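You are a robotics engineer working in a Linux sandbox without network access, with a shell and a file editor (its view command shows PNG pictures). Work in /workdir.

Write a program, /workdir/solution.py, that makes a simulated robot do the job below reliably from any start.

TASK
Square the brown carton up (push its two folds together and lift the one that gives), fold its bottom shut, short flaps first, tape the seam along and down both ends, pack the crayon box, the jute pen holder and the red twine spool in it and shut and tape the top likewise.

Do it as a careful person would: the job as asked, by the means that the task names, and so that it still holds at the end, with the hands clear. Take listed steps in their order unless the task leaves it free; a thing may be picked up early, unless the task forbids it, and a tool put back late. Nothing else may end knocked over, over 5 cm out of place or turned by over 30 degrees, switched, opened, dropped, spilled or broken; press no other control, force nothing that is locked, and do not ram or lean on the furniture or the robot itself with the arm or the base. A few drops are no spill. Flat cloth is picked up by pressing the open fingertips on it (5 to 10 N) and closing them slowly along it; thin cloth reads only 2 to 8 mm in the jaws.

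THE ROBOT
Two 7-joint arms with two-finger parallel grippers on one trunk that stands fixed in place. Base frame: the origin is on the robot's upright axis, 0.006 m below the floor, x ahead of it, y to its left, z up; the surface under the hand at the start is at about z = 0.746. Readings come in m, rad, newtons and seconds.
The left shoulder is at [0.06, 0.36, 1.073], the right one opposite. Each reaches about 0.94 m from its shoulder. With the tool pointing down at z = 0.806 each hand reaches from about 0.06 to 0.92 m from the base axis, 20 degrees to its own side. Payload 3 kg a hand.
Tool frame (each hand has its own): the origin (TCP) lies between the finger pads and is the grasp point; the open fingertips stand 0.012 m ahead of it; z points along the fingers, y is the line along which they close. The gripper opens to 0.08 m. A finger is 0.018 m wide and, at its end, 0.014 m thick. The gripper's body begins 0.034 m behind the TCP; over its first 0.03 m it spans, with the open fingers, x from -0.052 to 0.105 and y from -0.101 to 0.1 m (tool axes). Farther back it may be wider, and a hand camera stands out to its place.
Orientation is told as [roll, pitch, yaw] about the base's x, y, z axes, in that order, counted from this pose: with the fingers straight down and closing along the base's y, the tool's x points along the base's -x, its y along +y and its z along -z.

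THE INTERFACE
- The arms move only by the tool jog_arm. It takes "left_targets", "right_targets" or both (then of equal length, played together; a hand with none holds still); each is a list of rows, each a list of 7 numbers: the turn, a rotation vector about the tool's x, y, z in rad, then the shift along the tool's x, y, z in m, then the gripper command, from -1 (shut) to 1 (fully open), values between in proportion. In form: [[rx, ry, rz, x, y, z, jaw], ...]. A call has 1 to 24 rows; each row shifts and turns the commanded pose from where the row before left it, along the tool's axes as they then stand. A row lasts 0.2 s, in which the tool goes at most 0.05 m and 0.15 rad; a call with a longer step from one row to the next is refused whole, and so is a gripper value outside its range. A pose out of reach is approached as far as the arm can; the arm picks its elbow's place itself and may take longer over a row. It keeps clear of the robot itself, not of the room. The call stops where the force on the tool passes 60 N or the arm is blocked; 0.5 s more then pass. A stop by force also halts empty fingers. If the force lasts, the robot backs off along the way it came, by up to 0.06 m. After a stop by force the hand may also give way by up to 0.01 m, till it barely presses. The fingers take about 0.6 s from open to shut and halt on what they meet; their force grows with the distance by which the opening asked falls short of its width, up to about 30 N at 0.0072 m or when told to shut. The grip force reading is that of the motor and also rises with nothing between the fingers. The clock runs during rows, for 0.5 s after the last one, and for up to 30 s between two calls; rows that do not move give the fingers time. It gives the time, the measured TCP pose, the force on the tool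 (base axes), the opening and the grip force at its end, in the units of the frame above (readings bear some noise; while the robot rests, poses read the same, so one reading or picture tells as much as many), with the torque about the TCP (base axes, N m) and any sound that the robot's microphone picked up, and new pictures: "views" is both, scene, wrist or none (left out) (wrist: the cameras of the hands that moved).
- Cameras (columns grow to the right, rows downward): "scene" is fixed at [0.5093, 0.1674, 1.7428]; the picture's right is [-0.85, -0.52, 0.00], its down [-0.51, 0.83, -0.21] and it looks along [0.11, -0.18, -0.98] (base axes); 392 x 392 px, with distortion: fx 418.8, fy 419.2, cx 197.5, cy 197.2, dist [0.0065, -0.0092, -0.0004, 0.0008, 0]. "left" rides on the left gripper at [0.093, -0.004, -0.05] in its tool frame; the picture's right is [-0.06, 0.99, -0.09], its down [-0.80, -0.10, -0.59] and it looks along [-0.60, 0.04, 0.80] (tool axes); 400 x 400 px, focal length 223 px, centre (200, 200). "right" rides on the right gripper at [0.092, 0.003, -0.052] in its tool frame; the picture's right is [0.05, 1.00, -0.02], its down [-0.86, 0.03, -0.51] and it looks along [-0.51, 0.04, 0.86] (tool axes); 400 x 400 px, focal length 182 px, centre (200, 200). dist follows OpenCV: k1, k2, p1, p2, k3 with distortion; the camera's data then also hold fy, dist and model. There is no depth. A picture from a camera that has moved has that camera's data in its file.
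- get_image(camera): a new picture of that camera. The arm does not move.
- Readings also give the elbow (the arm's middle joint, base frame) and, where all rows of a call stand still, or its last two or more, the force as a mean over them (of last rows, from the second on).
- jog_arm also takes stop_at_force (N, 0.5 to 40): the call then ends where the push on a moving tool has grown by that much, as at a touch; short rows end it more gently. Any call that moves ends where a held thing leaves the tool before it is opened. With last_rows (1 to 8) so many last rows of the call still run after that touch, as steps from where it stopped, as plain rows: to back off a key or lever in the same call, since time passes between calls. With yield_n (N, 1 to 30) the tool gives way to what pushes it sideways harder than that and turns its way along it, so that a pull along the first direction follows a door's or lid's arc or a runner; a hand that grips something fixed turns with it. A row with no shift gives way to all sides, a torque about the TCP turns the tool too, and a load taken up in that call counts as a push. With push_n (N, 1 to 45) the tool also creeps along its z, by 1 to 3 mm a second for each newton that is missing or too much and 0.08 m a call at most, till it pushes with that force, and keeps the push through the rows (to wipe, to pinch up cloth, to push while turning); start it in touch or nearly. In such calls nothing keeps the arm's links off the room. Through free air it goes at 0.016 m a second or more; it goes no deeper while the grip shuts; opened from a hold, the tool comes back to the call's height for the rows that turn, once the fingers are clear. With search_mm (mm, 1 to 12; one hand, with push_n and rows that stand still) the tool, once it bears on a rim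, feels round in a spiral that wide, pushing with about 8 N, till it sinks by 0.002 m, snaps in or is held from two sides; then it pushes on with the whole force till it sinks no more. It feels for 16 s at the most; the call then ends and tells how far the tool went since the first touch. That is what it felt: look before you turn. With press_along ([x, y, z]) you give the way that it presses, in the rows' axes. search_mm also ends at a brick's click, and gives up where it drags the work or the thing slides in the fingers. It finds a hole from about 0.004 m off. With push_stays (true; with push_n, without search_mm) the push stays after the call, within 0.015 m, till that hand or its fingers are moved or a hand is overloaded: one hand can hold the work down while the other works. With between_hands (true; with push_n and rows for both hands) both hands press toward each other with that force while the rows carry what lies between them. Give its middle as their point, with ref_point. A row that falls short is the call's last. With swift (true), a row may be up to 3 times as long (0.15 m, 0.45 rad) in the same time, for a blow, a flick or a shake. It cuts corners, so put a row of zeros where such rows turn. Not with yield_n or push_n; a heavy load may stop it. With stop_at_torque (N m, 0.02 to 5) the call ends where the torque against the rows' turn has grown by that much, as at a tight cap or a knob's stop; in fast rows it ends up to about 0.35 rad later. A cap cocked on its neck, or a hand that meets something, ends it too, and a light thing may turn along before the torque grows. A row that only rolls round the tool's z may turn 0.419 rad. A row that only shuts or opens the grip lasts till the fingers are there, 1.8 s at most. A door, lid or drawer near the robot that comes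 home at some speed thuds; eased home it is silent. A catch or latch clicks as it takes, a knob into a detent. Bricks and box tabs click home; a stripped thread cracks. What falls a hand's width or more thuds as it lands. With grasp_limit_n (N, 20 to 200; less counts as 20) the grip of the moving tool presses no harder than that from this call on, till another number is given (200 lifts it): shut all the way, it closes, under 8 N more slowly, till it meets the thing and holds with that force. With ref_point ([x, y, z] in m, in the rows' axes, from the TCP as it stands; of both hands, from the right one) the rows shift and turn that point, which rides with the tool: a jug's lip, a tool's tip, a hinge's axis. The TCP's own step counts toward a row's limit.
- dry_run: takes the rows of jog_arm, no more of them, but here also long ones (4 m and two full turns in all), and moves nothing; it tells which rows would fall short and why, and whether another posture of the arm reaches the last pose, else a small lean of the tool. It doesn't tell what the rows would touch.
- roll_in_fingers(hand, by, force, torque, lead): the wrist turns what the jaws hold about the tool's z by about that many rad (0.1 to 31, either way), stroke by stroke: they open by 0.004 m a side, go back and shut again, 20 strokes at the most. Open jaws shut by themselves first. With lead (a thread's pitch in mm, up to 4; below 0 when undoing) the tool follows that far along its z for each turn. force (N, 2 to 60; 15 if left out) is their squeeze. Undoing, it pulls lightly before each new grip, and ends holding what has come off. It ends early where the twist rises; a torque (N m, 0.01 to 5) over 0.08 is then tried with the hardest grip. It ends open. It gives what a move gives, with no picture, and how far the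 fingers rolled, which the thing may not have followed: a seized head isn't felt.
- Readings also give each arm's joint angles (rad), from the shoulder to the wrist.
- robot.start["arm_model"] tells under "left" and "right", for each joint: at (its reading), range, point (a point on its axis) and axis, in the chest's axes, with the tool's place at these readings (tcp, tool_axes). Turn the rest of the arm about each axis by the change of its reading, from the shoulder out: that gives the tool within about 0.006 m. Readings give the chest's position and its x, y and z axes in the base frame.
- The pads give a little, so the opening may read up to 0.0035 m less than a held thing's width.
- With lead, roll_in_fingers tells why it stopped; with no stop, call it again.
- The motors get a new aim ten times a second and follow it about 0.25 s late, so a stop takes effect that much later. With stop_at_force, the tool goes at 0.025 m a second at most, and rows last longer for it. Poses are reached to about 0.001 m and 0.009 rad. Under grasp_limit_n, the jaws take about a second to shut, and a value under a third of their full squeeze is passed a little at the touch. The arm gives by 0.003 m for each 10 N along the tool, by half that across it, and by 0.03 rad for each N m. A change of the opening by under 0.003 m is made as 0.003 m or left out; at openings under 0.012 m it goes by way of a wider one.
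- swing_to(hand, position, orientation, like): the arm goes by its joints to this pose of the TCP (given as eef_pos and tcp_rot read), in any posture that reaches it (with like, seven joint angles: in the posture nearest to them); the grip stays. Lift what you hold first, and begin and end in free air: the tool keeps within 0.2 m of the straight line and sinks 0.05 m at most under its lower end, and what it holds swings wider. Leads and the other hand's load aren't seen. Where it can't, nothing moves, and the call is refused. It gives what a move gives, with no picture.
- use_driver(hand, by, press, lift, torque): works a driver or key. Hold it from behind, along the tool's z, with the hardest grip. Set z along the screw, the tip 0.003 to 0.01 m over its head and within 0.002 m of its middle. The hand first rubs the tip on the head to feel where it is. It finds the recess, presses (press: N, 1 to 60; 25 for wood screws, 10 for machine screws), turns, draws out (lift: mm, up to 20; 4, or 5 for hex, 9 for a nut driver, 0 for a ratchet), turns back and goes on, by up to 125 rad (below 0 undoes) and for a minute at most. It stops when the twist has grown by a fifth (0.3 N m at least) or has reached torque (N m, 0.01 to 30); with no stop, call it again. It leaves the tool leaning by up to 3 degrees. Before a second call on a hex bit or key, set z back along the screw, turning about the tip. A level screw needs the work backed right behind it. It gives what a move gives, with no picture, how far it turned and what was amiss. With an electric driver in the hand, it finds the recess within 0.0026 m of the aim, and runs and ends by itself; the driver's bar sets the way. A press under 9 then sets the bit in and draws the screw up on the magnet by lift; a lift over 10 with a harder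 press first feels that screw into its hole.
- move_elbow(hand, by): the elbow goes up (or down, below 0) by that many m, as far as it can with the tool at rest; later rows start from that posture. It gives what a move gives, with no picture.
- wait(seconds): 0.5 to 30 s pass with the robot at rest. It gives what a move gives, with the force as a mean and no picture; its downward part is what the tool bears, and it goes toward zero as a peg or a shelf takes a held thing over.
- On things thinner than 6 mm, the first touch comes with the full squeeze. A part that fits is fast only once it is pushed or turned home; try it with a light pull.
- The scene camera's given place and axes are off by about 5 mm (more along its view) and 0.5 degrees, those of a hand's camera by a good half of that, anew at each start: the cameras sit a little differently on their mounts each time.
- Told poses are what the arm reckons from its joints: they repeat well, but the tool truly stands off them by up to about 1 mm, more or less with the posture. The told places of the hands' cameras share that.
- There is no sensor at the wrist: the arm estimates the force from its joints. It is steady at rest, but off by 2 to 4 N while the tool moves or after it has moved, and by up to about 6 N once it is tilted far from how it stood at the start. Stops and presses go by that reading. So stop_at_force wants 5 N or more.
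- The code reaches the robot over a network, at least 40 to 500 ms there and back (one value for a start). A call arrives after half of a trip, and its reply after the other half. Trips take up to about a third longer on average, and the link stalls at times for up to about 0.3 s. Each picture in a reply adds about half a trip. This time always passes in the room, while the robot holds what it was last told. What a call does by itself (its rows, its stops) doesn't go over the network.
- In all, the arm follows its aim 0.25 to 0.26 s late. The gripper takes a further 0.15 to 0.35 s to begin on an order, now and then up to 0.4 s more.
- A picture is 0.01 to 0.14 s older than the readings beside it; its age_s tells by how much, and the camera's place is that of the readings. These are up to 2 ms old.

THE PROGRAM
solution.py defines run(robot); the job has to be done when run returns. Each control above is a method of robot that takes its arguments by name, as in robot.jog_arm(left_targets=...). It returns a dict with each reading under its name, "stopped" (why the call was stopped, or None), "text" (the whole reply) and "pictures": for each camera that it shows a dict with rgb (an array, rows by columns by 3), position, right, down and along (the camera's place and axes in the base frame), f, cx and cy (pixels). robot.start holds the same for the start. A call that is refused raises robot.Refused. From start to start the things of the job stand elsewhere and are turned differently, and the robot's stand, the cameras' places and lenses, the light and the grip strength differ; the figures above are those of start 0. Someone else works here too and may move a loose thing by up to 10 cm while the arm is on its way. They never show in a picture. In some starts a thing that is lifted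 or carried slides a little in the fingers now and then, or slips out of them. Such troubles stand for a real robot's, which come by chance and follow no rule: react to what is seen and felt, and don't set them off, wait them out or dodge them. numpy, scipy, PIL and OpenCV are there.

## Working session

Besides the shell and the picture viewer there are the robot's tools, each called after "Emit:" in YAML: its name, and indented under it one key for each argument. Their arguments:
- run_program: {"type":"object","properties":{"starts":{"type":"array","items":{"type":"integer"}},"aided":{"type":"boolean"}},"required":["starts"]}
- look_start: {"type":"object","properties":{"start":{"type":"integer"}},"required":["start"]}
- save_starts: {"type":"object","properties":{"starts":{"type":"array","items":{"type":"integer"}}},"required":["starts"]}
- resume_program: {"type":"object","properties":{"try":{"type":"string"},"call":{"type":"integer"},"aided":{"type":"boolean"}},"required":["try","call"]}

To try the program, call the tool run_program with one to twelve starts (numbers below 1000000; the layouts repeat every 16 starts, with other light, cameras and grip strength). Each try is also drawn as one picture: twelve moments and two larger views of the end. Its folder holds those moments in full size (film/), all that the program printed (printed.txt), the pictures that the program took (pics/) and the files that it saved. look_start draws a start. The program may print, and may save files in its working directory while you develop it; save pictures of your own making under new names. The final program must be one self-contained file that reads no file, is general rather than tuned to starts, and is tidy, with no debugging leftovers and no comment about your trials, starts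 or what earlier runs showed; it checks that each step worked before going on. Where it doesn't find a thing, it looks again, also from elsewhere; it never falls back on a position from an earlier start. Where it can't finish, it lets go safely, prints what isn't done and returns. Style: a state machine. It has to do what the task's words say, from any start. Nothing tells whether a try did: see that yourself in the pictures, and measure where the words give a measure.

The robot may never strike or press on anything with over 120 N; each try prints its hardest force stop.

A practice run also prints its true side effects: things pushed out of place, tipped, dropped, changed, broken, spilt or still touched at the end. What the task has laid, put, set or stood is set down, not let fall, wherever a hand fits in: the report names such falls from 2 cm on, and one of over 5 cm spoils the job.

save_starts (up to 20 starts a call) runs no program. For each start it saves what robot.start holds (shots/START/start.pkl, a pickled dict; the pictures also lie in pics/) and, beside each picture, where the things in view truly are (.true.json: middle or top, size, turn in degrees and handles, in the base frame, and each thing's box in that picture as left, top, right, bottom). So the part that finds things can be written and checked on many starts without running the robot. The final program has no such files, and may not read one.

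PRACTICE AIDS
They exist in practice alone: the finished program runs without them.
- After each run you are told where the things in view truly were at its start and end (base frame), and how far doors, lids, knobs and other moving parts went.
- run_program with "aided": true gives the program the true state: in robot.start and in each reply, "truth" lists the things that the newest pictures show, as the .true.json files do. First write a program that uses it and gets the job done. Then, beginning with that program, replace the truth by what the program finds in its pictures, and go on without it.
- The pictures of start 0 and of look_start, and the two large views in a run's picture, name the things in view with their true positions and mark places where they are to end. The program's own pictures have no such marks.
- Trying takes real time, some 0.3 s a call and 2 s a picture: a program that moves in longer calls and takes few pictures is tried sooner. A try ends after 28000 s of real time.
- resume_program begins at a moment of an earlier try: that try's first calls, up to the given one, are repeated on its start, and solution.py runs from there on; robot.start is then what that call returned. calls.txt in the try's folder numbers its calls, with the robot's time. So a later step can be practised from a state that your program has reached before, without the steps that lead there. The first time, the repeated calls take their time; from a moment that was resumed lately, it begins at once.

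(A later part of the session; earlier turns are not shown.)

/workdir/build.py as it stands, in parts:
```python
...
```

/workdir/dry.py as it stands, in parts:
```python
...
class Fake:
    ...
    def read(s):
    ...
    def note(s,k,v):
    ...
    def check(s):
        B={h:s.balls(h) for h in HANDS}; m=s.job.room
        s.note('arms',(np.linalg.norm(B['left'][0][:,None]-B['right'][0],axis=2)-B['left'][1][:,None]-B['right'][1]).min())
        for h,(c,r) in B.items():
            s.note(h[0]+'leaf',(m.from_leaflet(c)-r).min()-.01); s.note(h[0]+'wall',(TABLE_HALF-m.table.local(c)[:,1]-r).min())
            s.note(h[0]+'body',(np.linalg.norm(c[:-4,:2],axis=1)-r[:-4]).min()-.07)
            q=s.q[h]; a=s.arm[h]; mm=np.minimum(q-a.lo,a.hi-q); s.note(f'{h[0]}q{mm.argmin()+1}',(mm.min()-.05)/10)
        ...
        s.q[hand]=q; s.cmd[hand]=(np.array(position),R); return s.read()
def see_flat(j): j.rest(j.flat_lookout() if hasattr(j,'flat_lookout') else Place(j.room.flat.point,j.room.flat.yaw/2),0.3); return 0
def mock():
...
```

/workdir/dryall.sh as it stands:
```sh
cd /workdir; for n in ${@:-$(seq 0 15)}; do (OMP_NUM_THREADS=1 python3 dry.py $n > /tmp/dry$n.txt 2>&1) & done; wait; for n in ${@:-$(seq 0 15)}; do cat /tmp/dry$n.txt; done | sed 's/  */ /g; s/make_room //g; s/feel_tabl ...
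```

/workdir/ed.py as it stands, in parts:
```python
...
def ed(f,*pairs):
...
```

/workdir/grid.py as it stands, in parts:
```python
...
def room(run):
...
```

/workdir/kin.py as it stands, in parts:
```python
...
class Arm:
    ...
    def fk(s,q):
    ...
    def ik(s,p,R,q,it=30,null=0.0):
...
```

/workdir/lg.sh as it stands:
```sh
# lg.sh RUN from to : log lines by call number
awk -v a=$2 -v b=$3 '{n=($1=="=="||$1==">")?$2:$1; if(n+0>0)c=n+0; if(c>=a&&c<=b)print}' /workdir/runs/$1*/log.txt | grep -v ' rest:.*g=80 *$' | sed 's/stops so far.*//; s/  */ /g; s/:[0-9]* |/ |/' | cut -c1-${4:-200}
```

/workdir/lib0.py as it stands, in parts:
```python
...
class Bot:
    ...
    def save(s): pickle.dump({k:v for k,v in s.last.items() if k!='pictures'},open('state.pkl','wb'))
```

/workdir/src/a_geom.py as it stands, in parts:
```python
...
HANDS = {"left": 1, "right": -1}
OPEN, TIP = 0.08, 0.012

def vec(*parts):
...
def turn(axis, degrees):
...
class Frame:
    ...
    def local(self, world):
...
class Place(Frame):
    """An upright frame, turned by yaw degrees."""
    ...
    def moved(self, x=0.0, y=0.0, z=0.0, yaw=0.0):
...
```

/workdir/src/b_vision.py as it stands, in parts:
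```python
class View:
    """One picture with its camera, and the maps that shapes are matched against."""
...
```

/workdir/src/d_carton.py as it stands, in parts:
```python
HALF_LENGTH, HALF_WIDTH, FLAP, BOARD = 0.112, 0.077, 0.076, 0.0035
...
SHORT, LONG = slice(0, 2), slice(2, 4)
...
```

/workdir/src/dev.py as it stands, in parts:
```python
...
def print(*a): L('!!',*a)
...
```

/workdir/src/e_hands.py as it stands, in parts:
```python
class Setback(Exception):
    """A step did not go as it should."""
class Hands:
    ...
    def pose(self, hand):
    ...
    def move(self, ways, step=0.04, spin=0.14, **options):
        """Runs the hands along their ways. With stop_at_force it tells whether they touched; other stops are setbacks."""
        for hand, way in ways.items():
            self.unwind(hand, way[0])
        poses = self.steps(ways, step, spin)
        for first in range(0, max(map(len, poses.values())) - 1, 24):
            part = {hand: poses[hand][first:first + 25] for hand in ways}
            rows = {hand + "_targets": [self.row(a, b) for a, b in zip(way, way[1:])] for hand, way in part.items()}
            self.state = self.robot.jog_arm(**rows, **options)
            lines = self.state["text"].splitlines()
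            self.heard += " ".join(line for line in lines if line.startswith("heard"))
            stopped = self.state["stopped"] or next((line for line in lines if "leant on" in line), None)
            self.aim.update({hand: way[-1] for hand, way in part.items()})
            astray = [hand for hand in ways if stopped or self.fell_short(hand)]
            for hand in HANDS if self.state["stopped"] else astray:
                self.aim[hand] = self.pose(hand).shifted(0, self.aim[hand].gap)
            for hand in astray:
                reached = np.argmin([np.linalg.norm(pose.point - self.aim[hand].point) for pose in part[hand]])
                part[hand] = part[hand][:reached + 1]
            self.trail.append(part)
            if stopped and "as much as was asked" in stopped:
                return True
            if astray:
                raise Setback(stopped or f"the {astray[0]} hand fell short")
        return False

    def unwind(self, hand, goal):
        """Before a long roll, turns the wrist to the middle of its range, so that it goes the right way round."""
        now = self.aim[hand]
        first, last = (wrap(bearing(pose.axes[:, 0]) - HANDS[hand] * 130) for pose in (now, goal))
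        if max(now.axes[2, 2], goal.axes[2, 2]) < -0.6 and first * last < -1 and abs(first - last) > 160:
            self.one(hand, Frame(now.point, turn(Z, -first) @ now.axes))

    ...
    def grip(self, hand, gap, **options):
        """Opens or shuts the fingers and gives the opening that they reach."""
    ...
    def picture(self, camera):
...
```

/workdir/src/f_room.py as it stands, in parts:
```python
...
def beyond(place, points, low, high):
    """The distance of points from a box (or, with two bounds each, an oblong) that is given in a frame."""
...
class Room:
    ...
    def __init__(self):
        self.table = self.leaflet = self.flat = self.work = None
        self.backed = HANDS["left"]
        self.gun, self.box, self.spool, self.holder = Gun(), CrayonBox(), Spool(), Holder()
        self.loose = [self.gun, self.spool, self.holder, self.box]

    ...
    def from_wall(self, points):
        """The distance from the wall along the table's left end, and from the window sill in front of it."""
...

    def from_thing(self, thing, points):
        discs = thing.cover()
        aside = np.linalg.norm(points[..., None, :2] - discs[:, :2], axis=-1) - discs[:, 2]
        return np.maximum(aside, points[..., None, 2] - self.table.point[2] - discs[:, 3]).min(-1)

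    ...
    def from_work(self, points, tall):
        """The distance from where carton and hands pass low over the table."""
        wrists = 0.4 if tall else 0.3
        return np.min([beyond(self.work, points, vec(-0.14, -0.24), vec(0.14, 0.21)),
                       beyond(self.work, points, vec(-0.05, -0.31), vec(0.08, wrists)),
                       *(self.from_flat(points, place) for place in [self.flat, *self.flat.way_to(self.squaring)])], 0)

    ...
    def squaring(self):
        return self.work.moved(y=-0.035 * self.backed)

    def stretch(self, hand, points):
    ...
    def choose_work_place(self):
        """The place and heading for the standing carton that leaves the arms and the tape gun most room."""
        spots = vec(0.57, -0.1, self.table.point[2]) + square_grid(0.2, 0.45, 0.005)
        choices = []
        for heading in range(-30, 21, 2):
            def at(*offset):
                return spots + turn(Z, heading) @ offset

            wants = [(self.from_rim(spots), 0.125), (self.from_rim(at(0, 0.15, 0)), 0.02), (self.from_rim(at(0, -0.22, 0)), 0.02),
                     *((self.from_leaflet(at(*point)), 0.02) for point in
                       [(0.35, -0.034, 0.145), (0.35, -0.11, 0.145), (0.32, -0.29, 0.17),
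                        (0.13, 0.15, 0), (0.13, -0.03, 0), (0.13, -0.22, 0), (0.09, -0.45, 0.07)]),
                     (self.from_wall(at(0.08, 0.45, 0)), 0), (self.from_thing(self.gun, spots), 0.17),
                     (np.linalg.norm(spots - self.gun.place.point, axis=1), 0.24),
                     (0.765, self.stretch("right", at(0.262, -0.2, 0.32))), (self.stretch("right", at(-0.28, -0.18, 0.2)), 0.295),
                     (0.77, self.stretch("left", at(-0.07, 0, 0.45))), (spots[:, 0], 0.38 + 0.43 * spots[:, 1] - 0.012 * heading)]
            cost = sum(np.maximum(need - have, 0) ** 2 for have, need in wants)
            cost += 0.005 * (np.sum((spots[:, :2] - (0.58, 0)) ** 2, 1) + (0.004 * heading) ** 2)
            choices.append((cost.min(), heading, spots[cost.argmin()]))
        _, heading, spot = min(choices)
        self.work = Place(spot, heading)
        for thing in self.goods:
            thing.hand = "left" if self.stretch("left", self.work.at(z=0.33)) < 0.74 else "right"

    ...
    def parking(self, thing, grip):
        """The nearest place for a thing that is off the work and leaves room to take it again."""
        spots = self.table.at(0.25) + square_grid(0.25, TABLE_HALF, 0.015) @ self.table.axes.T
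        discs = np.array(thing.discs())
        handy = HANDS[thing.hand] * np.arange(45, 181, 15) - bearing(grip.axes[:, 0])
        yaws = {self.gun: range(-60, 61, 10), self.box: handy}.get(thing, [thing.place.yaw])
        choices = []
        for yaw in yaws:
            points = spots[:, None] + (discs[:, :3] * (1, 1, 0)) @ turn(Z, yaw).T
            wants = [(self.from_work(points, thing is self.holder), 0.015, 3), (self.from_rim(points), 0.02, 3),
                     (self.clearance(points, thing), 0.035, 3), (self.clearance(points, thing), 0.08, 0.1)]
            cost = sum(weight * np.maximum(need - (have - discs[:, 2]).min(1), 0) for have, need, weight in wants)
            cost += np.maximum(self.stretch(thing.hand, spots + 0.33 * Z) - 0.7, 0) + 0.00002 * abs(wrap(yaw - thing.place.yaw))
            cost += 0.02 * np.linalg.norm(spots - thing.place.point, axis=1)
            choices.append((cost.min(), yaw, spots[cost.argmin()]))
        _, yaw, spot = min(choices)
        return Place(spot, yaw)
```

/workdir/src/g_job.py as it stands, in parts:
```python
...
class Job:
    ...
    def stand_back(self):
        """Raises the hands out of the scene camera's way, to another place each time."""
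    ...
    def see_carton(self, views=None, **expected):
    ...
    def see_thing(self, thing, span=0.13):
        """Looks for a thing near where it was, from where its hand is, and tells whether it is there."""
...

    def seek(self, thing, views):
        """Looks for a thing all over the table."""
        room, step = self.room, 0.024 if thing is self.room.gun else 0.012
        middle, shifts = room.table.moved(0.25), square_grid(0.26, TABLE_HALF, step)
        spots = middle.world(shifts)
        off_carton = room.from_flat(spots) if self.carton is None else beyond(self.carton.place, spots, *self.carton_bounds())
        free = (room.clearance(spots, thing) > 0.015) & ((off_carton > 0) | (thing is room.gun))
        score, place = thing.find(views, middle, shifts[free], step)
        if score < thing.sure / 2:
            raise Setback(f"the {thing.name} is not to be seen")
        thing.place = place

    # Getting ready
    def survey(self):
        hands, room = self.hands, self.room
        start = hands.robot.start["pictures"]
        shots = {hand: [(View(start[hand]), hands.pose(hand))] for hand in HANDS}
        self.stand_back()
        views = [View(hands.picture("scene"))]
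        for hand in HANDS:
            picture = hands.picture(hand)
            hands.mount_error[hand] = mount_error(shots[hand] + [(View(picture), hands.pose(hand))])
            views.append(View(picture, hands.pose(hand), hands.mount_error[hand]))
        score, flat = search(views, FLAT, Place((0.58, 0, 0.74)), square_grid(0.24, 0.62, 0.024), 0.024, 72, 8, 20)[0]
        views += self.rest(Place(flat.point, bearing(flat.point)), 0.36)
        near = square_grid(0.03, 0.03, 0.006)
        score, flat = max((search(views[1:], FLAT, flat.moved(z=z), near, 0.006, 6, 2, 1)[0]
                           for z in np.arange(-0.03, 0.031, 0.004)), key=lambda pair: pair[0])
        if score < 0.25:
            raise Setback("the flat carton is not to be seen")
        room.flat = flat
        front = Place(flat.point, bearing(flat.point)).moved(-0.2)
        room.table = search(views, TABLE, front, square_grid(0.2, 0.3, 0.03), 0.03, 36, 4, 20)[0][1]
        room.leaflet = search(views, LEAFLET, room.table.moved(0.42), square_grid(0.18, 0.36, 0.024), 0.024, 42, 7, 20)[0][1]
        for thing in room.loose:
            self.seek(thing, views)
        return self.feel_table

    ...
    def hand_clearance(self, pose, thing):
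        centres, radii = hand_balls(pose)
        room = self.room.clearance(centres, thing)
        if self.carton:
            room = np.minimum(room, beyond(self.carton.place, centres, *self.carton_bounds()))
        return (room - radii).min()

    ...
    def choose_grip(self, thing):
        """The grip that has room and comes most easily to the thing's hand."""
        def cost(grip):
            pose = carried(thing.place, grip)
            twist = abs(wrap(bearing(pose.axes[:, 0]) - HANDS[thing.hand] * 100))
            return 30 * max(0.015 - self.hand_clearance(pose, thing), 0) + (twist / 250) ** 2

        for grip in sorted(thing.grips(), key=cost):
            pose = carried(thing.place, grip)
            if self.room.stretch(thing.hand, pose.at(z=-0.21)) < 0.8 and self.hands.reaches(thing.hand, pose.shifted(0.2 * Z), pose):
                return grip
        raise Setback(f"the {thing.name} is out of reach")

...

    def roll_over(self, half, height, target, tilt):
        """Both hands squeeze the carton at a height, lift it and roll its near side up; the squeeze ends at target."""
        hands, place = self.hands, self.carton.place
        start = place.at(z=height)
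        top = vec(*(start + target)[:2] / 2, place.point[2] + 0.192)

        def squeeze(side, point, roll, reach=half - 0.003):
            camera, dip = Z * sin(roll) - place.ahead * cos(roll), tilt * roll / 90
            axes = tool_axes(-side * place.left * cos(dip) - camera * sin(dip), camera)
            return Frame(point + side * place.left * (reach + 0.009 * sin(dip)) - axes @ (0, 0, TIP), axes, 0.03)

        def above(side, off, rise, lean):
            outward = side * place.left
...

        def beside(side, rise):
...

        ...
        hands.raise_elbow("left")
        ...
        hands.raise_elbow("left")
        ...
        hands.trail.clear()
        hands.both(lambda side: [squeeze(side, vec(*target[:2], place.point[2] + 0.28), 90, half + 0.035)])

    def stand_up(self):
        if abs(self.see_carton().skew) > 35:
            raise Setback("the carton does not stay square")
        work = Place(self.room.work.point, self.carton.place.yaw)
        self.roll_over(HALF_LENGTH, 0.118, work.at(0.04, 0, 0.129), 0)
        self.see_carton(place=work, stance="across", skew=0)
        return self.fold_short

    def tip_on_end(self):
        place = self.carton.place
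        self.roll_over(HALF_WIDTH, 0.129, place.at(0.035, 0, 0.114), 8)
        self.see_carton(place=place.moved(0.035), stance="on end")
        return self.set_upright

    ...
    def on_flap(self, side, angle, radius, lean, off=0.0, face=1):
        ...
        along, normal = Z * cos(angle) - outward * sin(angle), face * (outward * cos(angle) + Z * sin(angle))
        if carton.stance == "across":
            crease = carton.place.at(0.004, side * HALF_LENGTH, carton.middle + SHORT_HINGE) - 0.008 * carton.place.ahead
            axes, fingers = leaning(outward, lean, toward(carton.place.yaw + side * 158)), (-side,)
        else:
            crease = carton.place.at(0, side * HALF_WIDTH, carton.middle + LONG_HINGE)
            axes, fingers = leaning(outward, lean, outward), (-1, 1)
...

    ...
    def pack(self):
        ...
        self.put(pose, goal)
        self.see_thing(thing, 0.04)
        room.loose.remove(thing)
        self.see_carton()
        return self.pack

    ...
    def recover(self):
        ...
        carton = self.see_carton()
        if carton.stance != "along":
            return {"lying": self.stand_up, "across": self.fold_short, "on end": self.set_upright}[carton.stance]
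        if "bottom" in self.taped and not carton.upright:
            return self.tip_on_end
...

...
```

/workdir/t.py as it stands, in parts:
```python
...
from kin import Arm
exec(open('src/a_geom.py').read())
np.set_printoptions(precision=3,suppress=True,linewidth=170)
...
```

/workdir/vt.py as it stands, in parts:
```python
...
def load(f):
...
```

View /workdir/v/a.png

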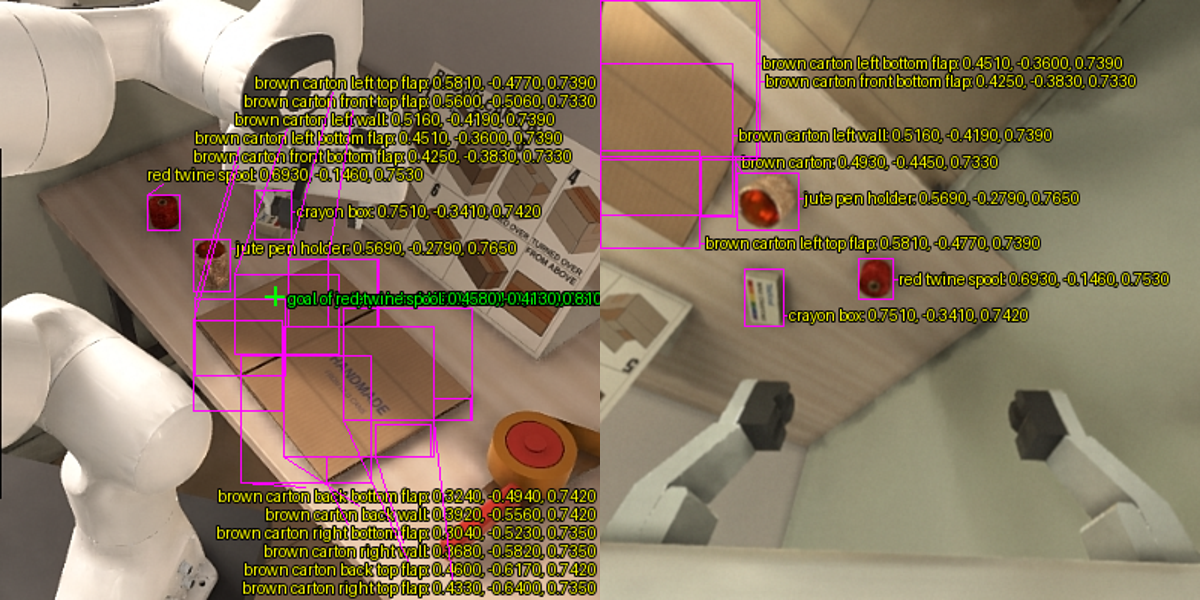

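```bash
cd /workdir && python3 t.py 067_start24 068_start24
```

```text
Traceback (most recent call last):
  File "/workdir/t.py", line 9, in <module>
    for l in open(f'runs/{run}/joints.txt'):
             ~~~~^^^^^^^^^^^^^^^^^^^^^^^^^^
FileNotFoundError: [Errno 2] No such file or directory: 'runs/067_start24/joints.txt'
```

```bash
cd /workdir && python3 t.py 068_start24; ls runs/067_start24; cut -c1-260 runs/067_start24/log.txt | head -24
```

```text
068 70   [-100  397 1194] | [ -53  345 1176] | [ -17  333 1129] | [  13  353 1058] | [ 11 370 993] [ 0.58 -0.33  0.75]
068 71   [ -94  399 1196] | [ -46  351 1177] | [  -9  343 1130] | [  20  368 1059] | [ 17 385 994] [ 0.61 -0.28  0.74]
068 72   [ -77  530 1070] | [ -32  497 1040] | [ -1 476 992] | [ 18 466 928] | [  7 434 879] [0.7  0.61 0.37]
068 73   [ -82  525 1073] | [ -38  500 1042] | [ -9 489 990] | [ 10 491 919] | [  0 467 865] [0.67 0.59 0.44]
068 74   [-72 535 955] | [-33 509 918] | [-12 496 862] | [ -2 495 791] | [-20 467 740] [0.71 0.63 0.31]
068 75   [-58 519 959] | [-18 493 923] | [  4 479 869] | [ 16 478 798] | [  0 451 747] [0.71 0.62 0.33]
068 76   [-50 549 996] | [ -8 521 963] | [ 19 506 911] | [ 36 503 842] | [ 23 475 790] [0.69 0.61 0.38]
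068 77   [-47 556 978] | [ -5 528 945] | [ 21 513 892] | [ 37 511 823] | [ 23 483 771] [0.7  0.61 0.38]
068 78 * [-62 571 968] | [-21 544 934] | [  3 530 880] | [ 18 528 810] | [  2 501 758] [0.7  0.62 0.35]
068 79 * [-48 558 980] | [ -5 531 947] | [ 21 516 895] | [ 38 513 826] | [ 25 485 774] [0.69 0.62 0.38]
calls.txt
film
film.png
log.txt
p004.pkl
p005.pkl
p006.pkl
pics
printed.txt
solution.py
[-0.223, 1.005, 1.011, 1.888, 1.733, 0.654, -1.328] [0.3588, 0.356, 1.205] [0.5378, -0.1558, 0.9205]
```

```bash
cd /workdir && sed -i 's/z=Ax\[4\]/z=-Ax[4]/' t.py && python3 t.py 068_start24; python3 - <<'E'
import pickle,numpy as np
st=pickle.load(open('/workdir/shots/0/start.pkl','rb')); print(st['arm_model']['left']['range'])
E
python3 - <<'E'
from PIL import Image
import glob
f=sorted(glob.glob('/workdir/runs/067_start24/pics/*.png')); print(f)
a=[Image.open(x).resize((500,500)) for x in f[-3:]]
m=Image.new('RGB',(1500,500)); [m.paste(x,(500*i,0)) for i,x in enumerate(a)]; m.save('/workdir/v/a.png')
E
```

```text
068 70   [-100  397 1194] | [-124  371 1242] | [-172  390 1274] | [-241  447 1295] | [-299  484 1283] [ 0.58 -0.33  0.75]
068 71   [ -94  399 1196] | [-118  370 1244] | [-168  383 1277] | [-238  433 1300] | [-299  466 1288] [ 0.61 -0.28  0.74]
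068 72   [ -77  530 1070] | [ -94  522 1115] | [-138  531 1155] | [-205  556 1195] | [-266  544 1205] [0.7  0.61 0.37]
068 73   [ -82  525 1073] | [ -98  508 1122] | [-141  508 1165] | [-205  522 1206] | [-264  505 1215] [0.67 0.59 0.44]
068 74   [-72 535 955] | [ -81  520 1005] | [-117  521 1054] | [-174  536 1104] | [-231  518 1123] [0.71 0.63 0.31]
068 75   [-58 519 959] | [ -69  505 1009] | [-106  506 1057] | [-165  522 1106] | [-222  504 1122] [0.71 0.62 0.33]
068 76   [-50 549 996] | [ -65  536 1043] | [-107  539 1088] | [-170  557 1132] | [-229  541 1144] [0.69 0.61 0.38]
068 77   [-47 556 978] | [ -62  543 1026] | [-103  545 1071] | [-165  563 1115] | [-224  547 1128] [0.7  0.61 0.38]
068 78 * [-62 571 968] | [ -74  557 1017] | [-114  559 1064] | [-174  576 1110] | [-232  559 1125] [0.7  0.62 0.35]
068 79 * [-48 558 980] | [ -62  545 1028] | [-103  547 1073] | [-166  565 1117] | [-225  549 1130] [0.69 0.62 0.38]
[[-2.86234, 2.86234], [-1.72788, 1.72788], [-2.86234, 2.86234], [0.10472, 3.03687], [-2.86234, 2.86234], [-0.57596, 3.12414], [-3.64774, 2.07694]]
['/workdir/runs/067_start24/pics/091_scene.png', '/workdir/runs/067_start24/pics/092_left.png', '/workdir/runs/067_start24/pics/093_right.png']
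```

View /workdir/v/a.png

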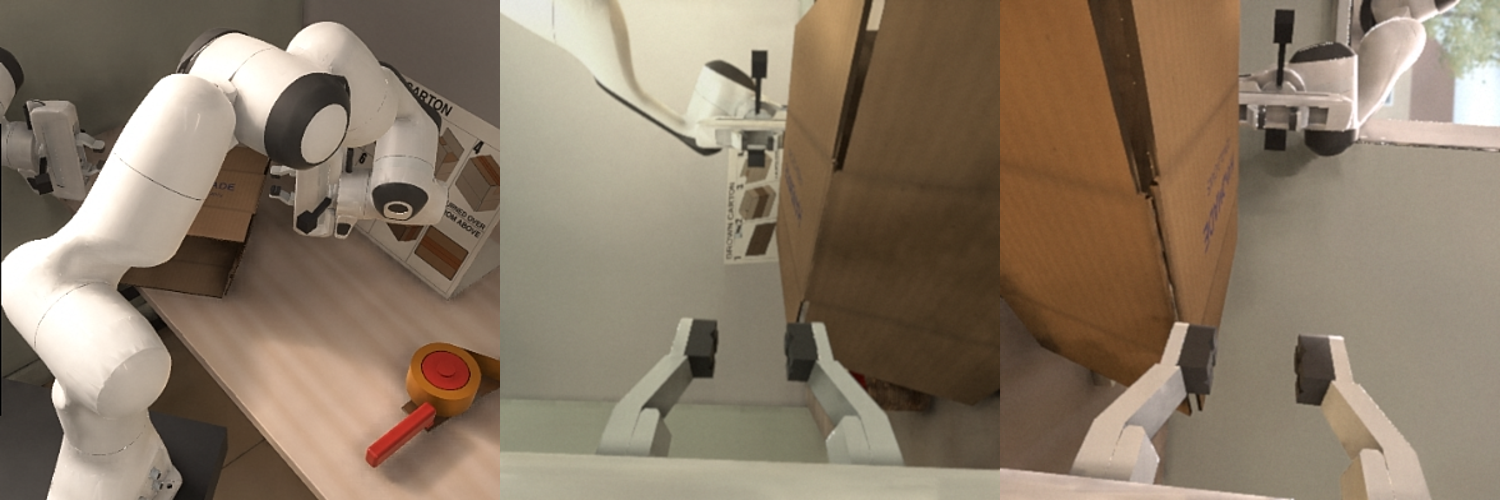

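```bash
cd /workdir && cat ed.py; for r in 062_start18 062_start26 065_start27 065_start29 065_start31 065_start32; do awk '/^== /{s=$3} s=="pack" && /put:/{p=1} s=="pack" && /find/&&p{printf "%s %s %s | ",$5,$6,$7; p=0}END{print ""}' runs/$r/log.txt; done; bash lg.sh 065_start27 0 999 150 | awk '/^== /{s=$3} s=="pack"' | head -32
```

```text
"""tiny edit helper: ed(file,(old,new),...) ; func(file,name,text) replaces a def"""
import re
def ed(f,*pairs):
    p='/workdir/src/'+f; s=open(p).read()
    for a,b in pairs:
        assert s.count(a)==1,(s.count(a),a); s=s.replace(a,b)
    open(p,'w').write(s)
def func(f,name,text):
    p='/workdir/src/'+f; s=open(p).read()
    ms=list(re.finditer(r'^( *)def '+name+r'\(.*\n(?:\n*\1 +.*\n)+',s,re.M)); assert len(ms)==1,(name,len(ms)); m=ms[0]
    text=text.strip('\n')
    open(p,'w').write(s[:m.start()]+(text+'\n'+s[m.end():] if text else s[m.end():].lstrip('\n')))
box 0.49 542,-4,741/-98.1 | spool 0.55 547,28,765/-22.6 | holder 0.49 539,-39,765/-22.6 | 
box 0.54 554,17,741/-109.5 | spool 0.54 564,45,765/235.8 | holder 0.54 545,-10,765/-19.2 | 
box 0.45 564,-6,742/86.8 | spool 0.57 566,24,766/-3.2 | holder 0.52 560,-42,766/-3.2 | 
box 0.50 603,-15,749/-103.5 | spool 0.49 610,14,773/-103.9 | holder 0.45 594,-52,773/-58.6 | 
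box 0.51 585,-3,735/81.1 | spool 0.50 591,28,759/-37.6 | holder 0.52 581,-34,759/-22.6 | 
box 0.51 555,-5,751/-92.9 | spool 0.53 559,27,774/-16.6 | holder 0.52 553,-44,774/-61.4 | 
== 197 pack t=406 BB=90 FB=90 LB=90 RB=90 BT=-48 FT=-48 LW=88
 198 make_way | r 350,-270,1079 F=3,0,0 g=80 
 200 approach | l 760,315,983 F=0,0,0 g=72 
 201 approach | l 760,315,892 F=0,0,0 g=72 
 > 202 find crayon box 0.37 740,303,739/26.7
 > 202 polish 741,303,739/26.1 [50.2 24.6 23.8]
 203 approach | l 772,317,813 F=0,0,0 g=72 
 > 204 find crayon box 0.34 741,303,739/27.0
 > 204 polish 740,303,739/26.3 [51.9 24. 25.1]
 205 take | l 771,317,762 F=-1,-1,1 g=72 
 206 take | l 771,317,762 F=-1,-1,2 g=54 
 207 pack | l 564,25,948 F=2,0,0 g=54 box:561,-9,926/-95/t15
 208 put | l 563,24,807 F=0,-1,0 g=54 box:560,-10,785/-95/t15
 209 put | l 564,24,785 F=0,0,2 g=54 box:561,-11,765/-94/t12
 210 put | l 564,24,784 F=0,-1,1 g=68 box:561,-9,754/-94
 211 put | l 563,24,984 F=0,-1,0 g=68 
 > 212 find crayon box 0.45 564,-6,742/86.8
 > 212 polish 565,-7,742/85.9 [54.1 25.1 23.9]
 > 217 fitted 0.49 along 563,-3,739/-3.2 (3, 0, -48, -51) skew -2 moved 1,0 err 0,1
== 217 pack t=440 BB=90 FB=90 LB=90 RB=90 BT=-48 FT=-48 LW=88
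 218 make_way | r 350,-270,1080 F=2,-1,1 g=80 
 220 approach | l 475,391,992 F=0,-2,0 g=71 
 221 approach | l 475,390,902 F=0,-2,2 g=71 
 > 222 find twine spool 0.56 479,391,739/4.2
 > 222 polish 478,390,739/10.1 [24.6 43.6]
 223 approach | l 478,390,822 F=0,-2,1 g=71 
 > 224 find twine spool 0.57 478,390,739/4.2
 > 224 polish 478,390,739/3.6 [25.1 43. ]
 225 take | l 478,390,772 F=0,-2,1 g=71 
 226 take | l 478,390,772 F=0,-2,1 g=50 
 227 pack | l 564,23,937 F=0,0,0 g=50 spool:564,23,925/33
 228 put | l 565,23,819 F=0,0,1 g=50 spool:565,23,807/32
```

```bash
cd /workdir && cat > t2.py <<'E'
from ed import *
ed('f_room.py',
("self.table = self.leaflet = self.flat = self.work = None","self.table = self.leaflet = self.flat = self.work = self.rolling = None"),
("""        return np.min([beyond(self.work, points, vec(-0.14, -0.24), vec(0.14, 0.21)),
                       beyond(self.work, points, vec(-0.05, -0.31), vec(0.08, wrists)),
                       *(self""","""        zones = [(vec(-0.14, -0.24), vec(0.14, 0.21)), (vec(-0.05, -0.31), vec(0.08, 0.4 if tall else 0.3))]
        return np.min([*(beyond(place, points, *zone) for place in (self.work, self.rolling) for zone in zones),
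                       *(self"""),
("        wrists = 0.4 if tall else 0.3\n",""),
("return self.work.moved(y=-0.035 * self.backed)","return self.rolling.moved(y=-0.035 * self.backed)"),
('''"""The place and heading for the standing carton that leaves the arms and the tape gun most room."""''',
 '''"""The place and heading for the standing carton that leaves the arms and the tape gun most room.

        Rolling the carton over takes more width, and is done farther along the table if the wall is near."""'''),
("        self.work = Place(spot, heading)\n","""        self.work = Place(spot, heading)
        self.rolling = Place(spot - max(0.045 - self.from_wall(self.work.at(0.08, 0.45)), 0) * self.table.left, heading)
"""),
('self.stretch("left", self.work.at(z=0.33))','self.stretch("left", self.rolling.at(z=0.33))'))
ed('g_job.py',
('''    def roll_over(self, half, height, target, tilt):
        """Both hands squeeze the carton at a height, lift it and roll its near side up; the squeeze ends at target."""
        hands, place = self.hands, self.carton.place
        start = place.at(z=height)
''','''    def roll_over(self, half, grasp, release, tilt):
        """Both hands squeeze the carton, lift it, roll its near side up and set it on the rolling place, which it gives.

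        grasp and release are where the fingertips are at first and at last, as (ahead, up) from the carton's place."""
        hands, place = self.hands, self.carton.place
        goal = Place(self.room.rolling.point, place.yaw)
        start, target = place.at(grasp[0], 0, grasp[1]), goal.at(release[0], 0, release[1])
'''),
("90, half + 0.035)])\n","90, half + 0.035)])\n        return goal\n"),
('''        work = Place(self.room.work.point, self.carton.place.yaw)
        self.roll_over(HALF_LENGTH, 0.118, work.at(0.04, 0, 0.129), 0)
        self.see_carton(place=work, stance''','''        place = self.roll_over(HALF_LENGTH, (0, 0.118), (0.04, 0.129), 0)
        self.see_carton(place=place, stance'''),
('''        place = self.carton.place
        self.roll_over(HALF_WIDTH, 0.129, place.at(0.035, 0, 0.114), 8)
''','''        place = self.roll_over(HALF_WIDTH, (0, 0.129), (0.035, 0.114), 8)
'''),
('''        work = Place(self.room.work.point, self.carton.place.yaw)
        self.carton = replace(self.carton, place=self.carton.place.moved(-0.035))
        self.roll_over(HALF_WIDTH, 0.145, work.at(0.031, 0, 0.09), 8)
        self.see_carton(place=work, stance''','''        place = self.roll_over(HALF_WIDTH, (-0.035, 0.145), (0.031, 0.09), 8)
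        self.see_carton(place=place, stance'''),
('''        self.see_thing(thing, 0.04)
        room.loose.remove(thing)
''','''        if self.see_thing(thing, 0.04) or not self.look_round(thing):
            room.loose.remove(thing)
'''),
('''            raise Setback(f"the {thing.name} is not to be seen")
        thing.place = place
''','''            return False
        thing.place = place
        return True

    def look_round(self, thing, least=None):
        self.stand_back()
        return self.seek(thing, [View(self.hands.picture("scene")), *map(self.hands.view, HANDS)], least or thing.sure)
'''),
('''    def seek(self, thing, views):
        """Looks for a thing all over the table."""''','''    def seek(self, thing, views, least):
        """Looks for a thing all over the table, and tells whether anything matches it at least so well."""'''),
("if score < thing.sure / 2:","if score < least:"),
('''            self.seek(thing, views)
''','''            if not self.seek(thing, views, thing.sure / 2):
                raise Setback(f"the {thing.name} is not to be seen")
'''),
('''                self.stand_back()
                self.seek(thing, [View(hands.picture("scene")), *map(hands.view, HANDS)])
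''','''                self.look_round(thing, thing.sure / 2)
'''),
('''        if carton.stance != "along":
            return {"lying": self.stand_up, "across": self.fold_short, "on end": self.set_upright}[carton.stance]
''','''        if carton.stance == "across":
            return self.turn_along if min(carton.flaps[SHORT]) > 75 else self.fold_short
        if carton.stance != "along":
            return self.stand_up if carton.stance == "lying" else self.set_upright
'''))
E
python3 t2.py && python3 - <<'E'
s=open('/workdir/dry.py').read()
s=s.replace("def see_flat(j)","""    def move_elbow(s,hand,by):
        a=s.arm[hand]; q=s.q[hand]; nom=a.nom
        for _ in range(8):
            c=[]
            for d in(-1,1):
                a.nom=q+np.array([d,0,-d,0,0,0,0]); c.append(a.ik(*s.cmd[hand],q,null=.04)[0])
            q=max(c,key=lambda q:a.fk(q)[2][3][2])
        a.nom=nom; s.q[hand]=q; return s.read()
def see_flat(j)""",1)
s=s.replace("            s.note(h[0]+'body'","""            _,_,J,Ax=s.arm[h].fk(s.q[h]); S=np.array([(0.075,0,.055),(0.095,-.05,.022),(.085,-.11,.022),(.052,-.18,.05)]); c5=m.table.local(J[5]-S[:,:1]*Ax[5]-S[:,1:2]*Ax[4])
            s.note(h[0]+'sill',(.54+.04*(c5[:,2]>1.13)-c5[:,1]-S[:,2]).min())
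            s.note(h[0]+'body'""",1)
open('/workdir/dry.py','w').write(s)
E
bash dryall.sh
```

```text
# 0 work [554 -5 746]/-2; gun[ 549 -401 746]/-30; holder[486 427 746]/-3; spool[617 346 746]/-3; box[747 249 746]/-90;
# 1 work [544 -5 750]/-4; gun[ 565 -379 750]/-20; holder[493 433 750]/-2;
# 2 work [544 0 734]/-4; holder[471 270 734]/-5; spool[614 347 734]/-5; box[739 245 734]/-15;
# 3 work [580 9 734]/-8; gun[ 738 -322 734]/-30;
# 4 work [585 -15 726]/-8; holder[521 249 726]/2;
# 5 work [539 -5 742]/-6; holder[471 259 742]/-3;
# 6 work [504 9 730]/-6; gun[ 442 -356 730]/-40;
# 7 work [510 -10 734]/-10; gun[ 524 -362 734]/-10; box[688 285 734]/90;
# 8 work [ 539 -280 730]/4; holder[ 733 -232 730]/-39; rsill=-100@put:10 spool[708 -96 730]/-39; slide lwall=-3@stand_back:3 rsill=-47@rest:4; stand_up lsill=-27@roll_over:29; tip_on_end lsill=-17@roll_over:23; pack lwall=-1@make_way:3; pack lwall=-1@make_way:3 rsill=-107@approach:5; pack lwall=-1@make_way:3; tape rleaf=-16@lay_strip:7;
# 9 work [464 30 738]/-6; gun[ 472 -485 738]/60; holder[400 302 738]/-5; spool[525 367 738]/-5; box[696 248 738]/45; stand_up lwall=-182@roll_over:23 lsill=-118@roll_over:23 lq3=-1@rest:4 lq2=-5@roll_over:23; fold_short lwall=-165@fold_short:14 lsill=-75@fold_short:14; turn_along lwall=-168@swivel:8 lsill=-83@swivel:8; fold_long lwall=-160@fold_long:6 lsill=-61@fold_long:6; tape lwall=-168@tape:3 lsill=-91@leave_seam:2 rq5=-1@lay_strip:17; check_tape lwall=-150@rest:4 lsill=-75@rest:4; tip_on_end lwall=-176@roll_ov
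# 10 work [554 15 738]/-14; gun[ 697 -297 738]/-10;
# 11 work [565 -5 738]/-4; gun[ 688 -345 738]/20; holder[599 445 738]/4;
# 12 work [629 0 738]/-18; box[756 354 738]/-120;
# 13 work [600 -20 742]/-12; holder[577 338 742]/-5; spool[713 341 742]/-5;
# 14 work [519 15 738]/0; gun[ 572 -359 738]/-10; stand_up lwall=-78@roll_over:23 lq2=-5@roll_over:23; fold_short lwall=-46@fold_short:14; turn_along lwall=-67@swivel:8; fold_long lwall=-40@fold_long:6; tape lwall=-67@tape:3 rq4=-1@lay_strip:17;
# 15 work [590 0 726]/-10; gun[ 666 -359 726]/10; spool[538 271 726]/-1;
```

```bash
cd /workdir && cat > t2.py <<'E'
from ed import *
ed('f_room.py',
('''    def from_thing(self''','''    def wrist_room(self, points):
        """What is left between the wall and the widest part of a wrist at these points."""
        return self.from_wall(points) - 0.13

    def from_thing(self'''),
('''            cost += 0.02 * np.linalg.norm(spots - thing''','''            cost += np.maximum(0.015 - self.wrist_room(spots + turn(Z, yaw) @ grip.at(z=-WRIST)), 0)
            cost += 0.02 * np.linalg.norm(spots - thing'''))
ed('a_geom.py',("OPEN, TIP = 0.08, 0.012","OPEN, TIP, WRIST = 0.08, 0.012, 0.21"))
ed('g_job.py',("return (room - radii).min()","return min(*(room - radii), self.room.wrist_room(pose.at(z=-WRIST)))"),
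("pose.at(z=-0.21)","pose.at(z=-WRIST)"))
E
python3 t2.py && bash dryall.sh 0 1 8 11 && python3 build.py
```

```text
# 0 work [554 -5 746]/-2; gun[ 549 -401 746]/-30; holder[693 372 746]/-3; spool[557 349 746]/-3; box[746 219 746]/-75;
# 1 work [544 -5 750]/-4; gun[ 565 -379 750]/-20; holder[493 433 750]/-2;
# 8 work [ 539 -280 730]/4; holder[ 733 -232 730]/-39; rsill=-25@approach:5 spool[ 266 -646 730]/-39; slide lwall=-3@stand_back:3; stand_up lsill=-27@roll_over:29; tip_on_end lsill=-17@roll_over:23; pack lwall=-1@make_way:3; pack lwall=-1@make_way:3; pack lwall=-1@make_way:3; tape rleaf=-16@lay_strip:7;
# 11 work [565 -5 738]/-4; gun[ 688 -345 738]/20; holder[599 445 738]/4;
```

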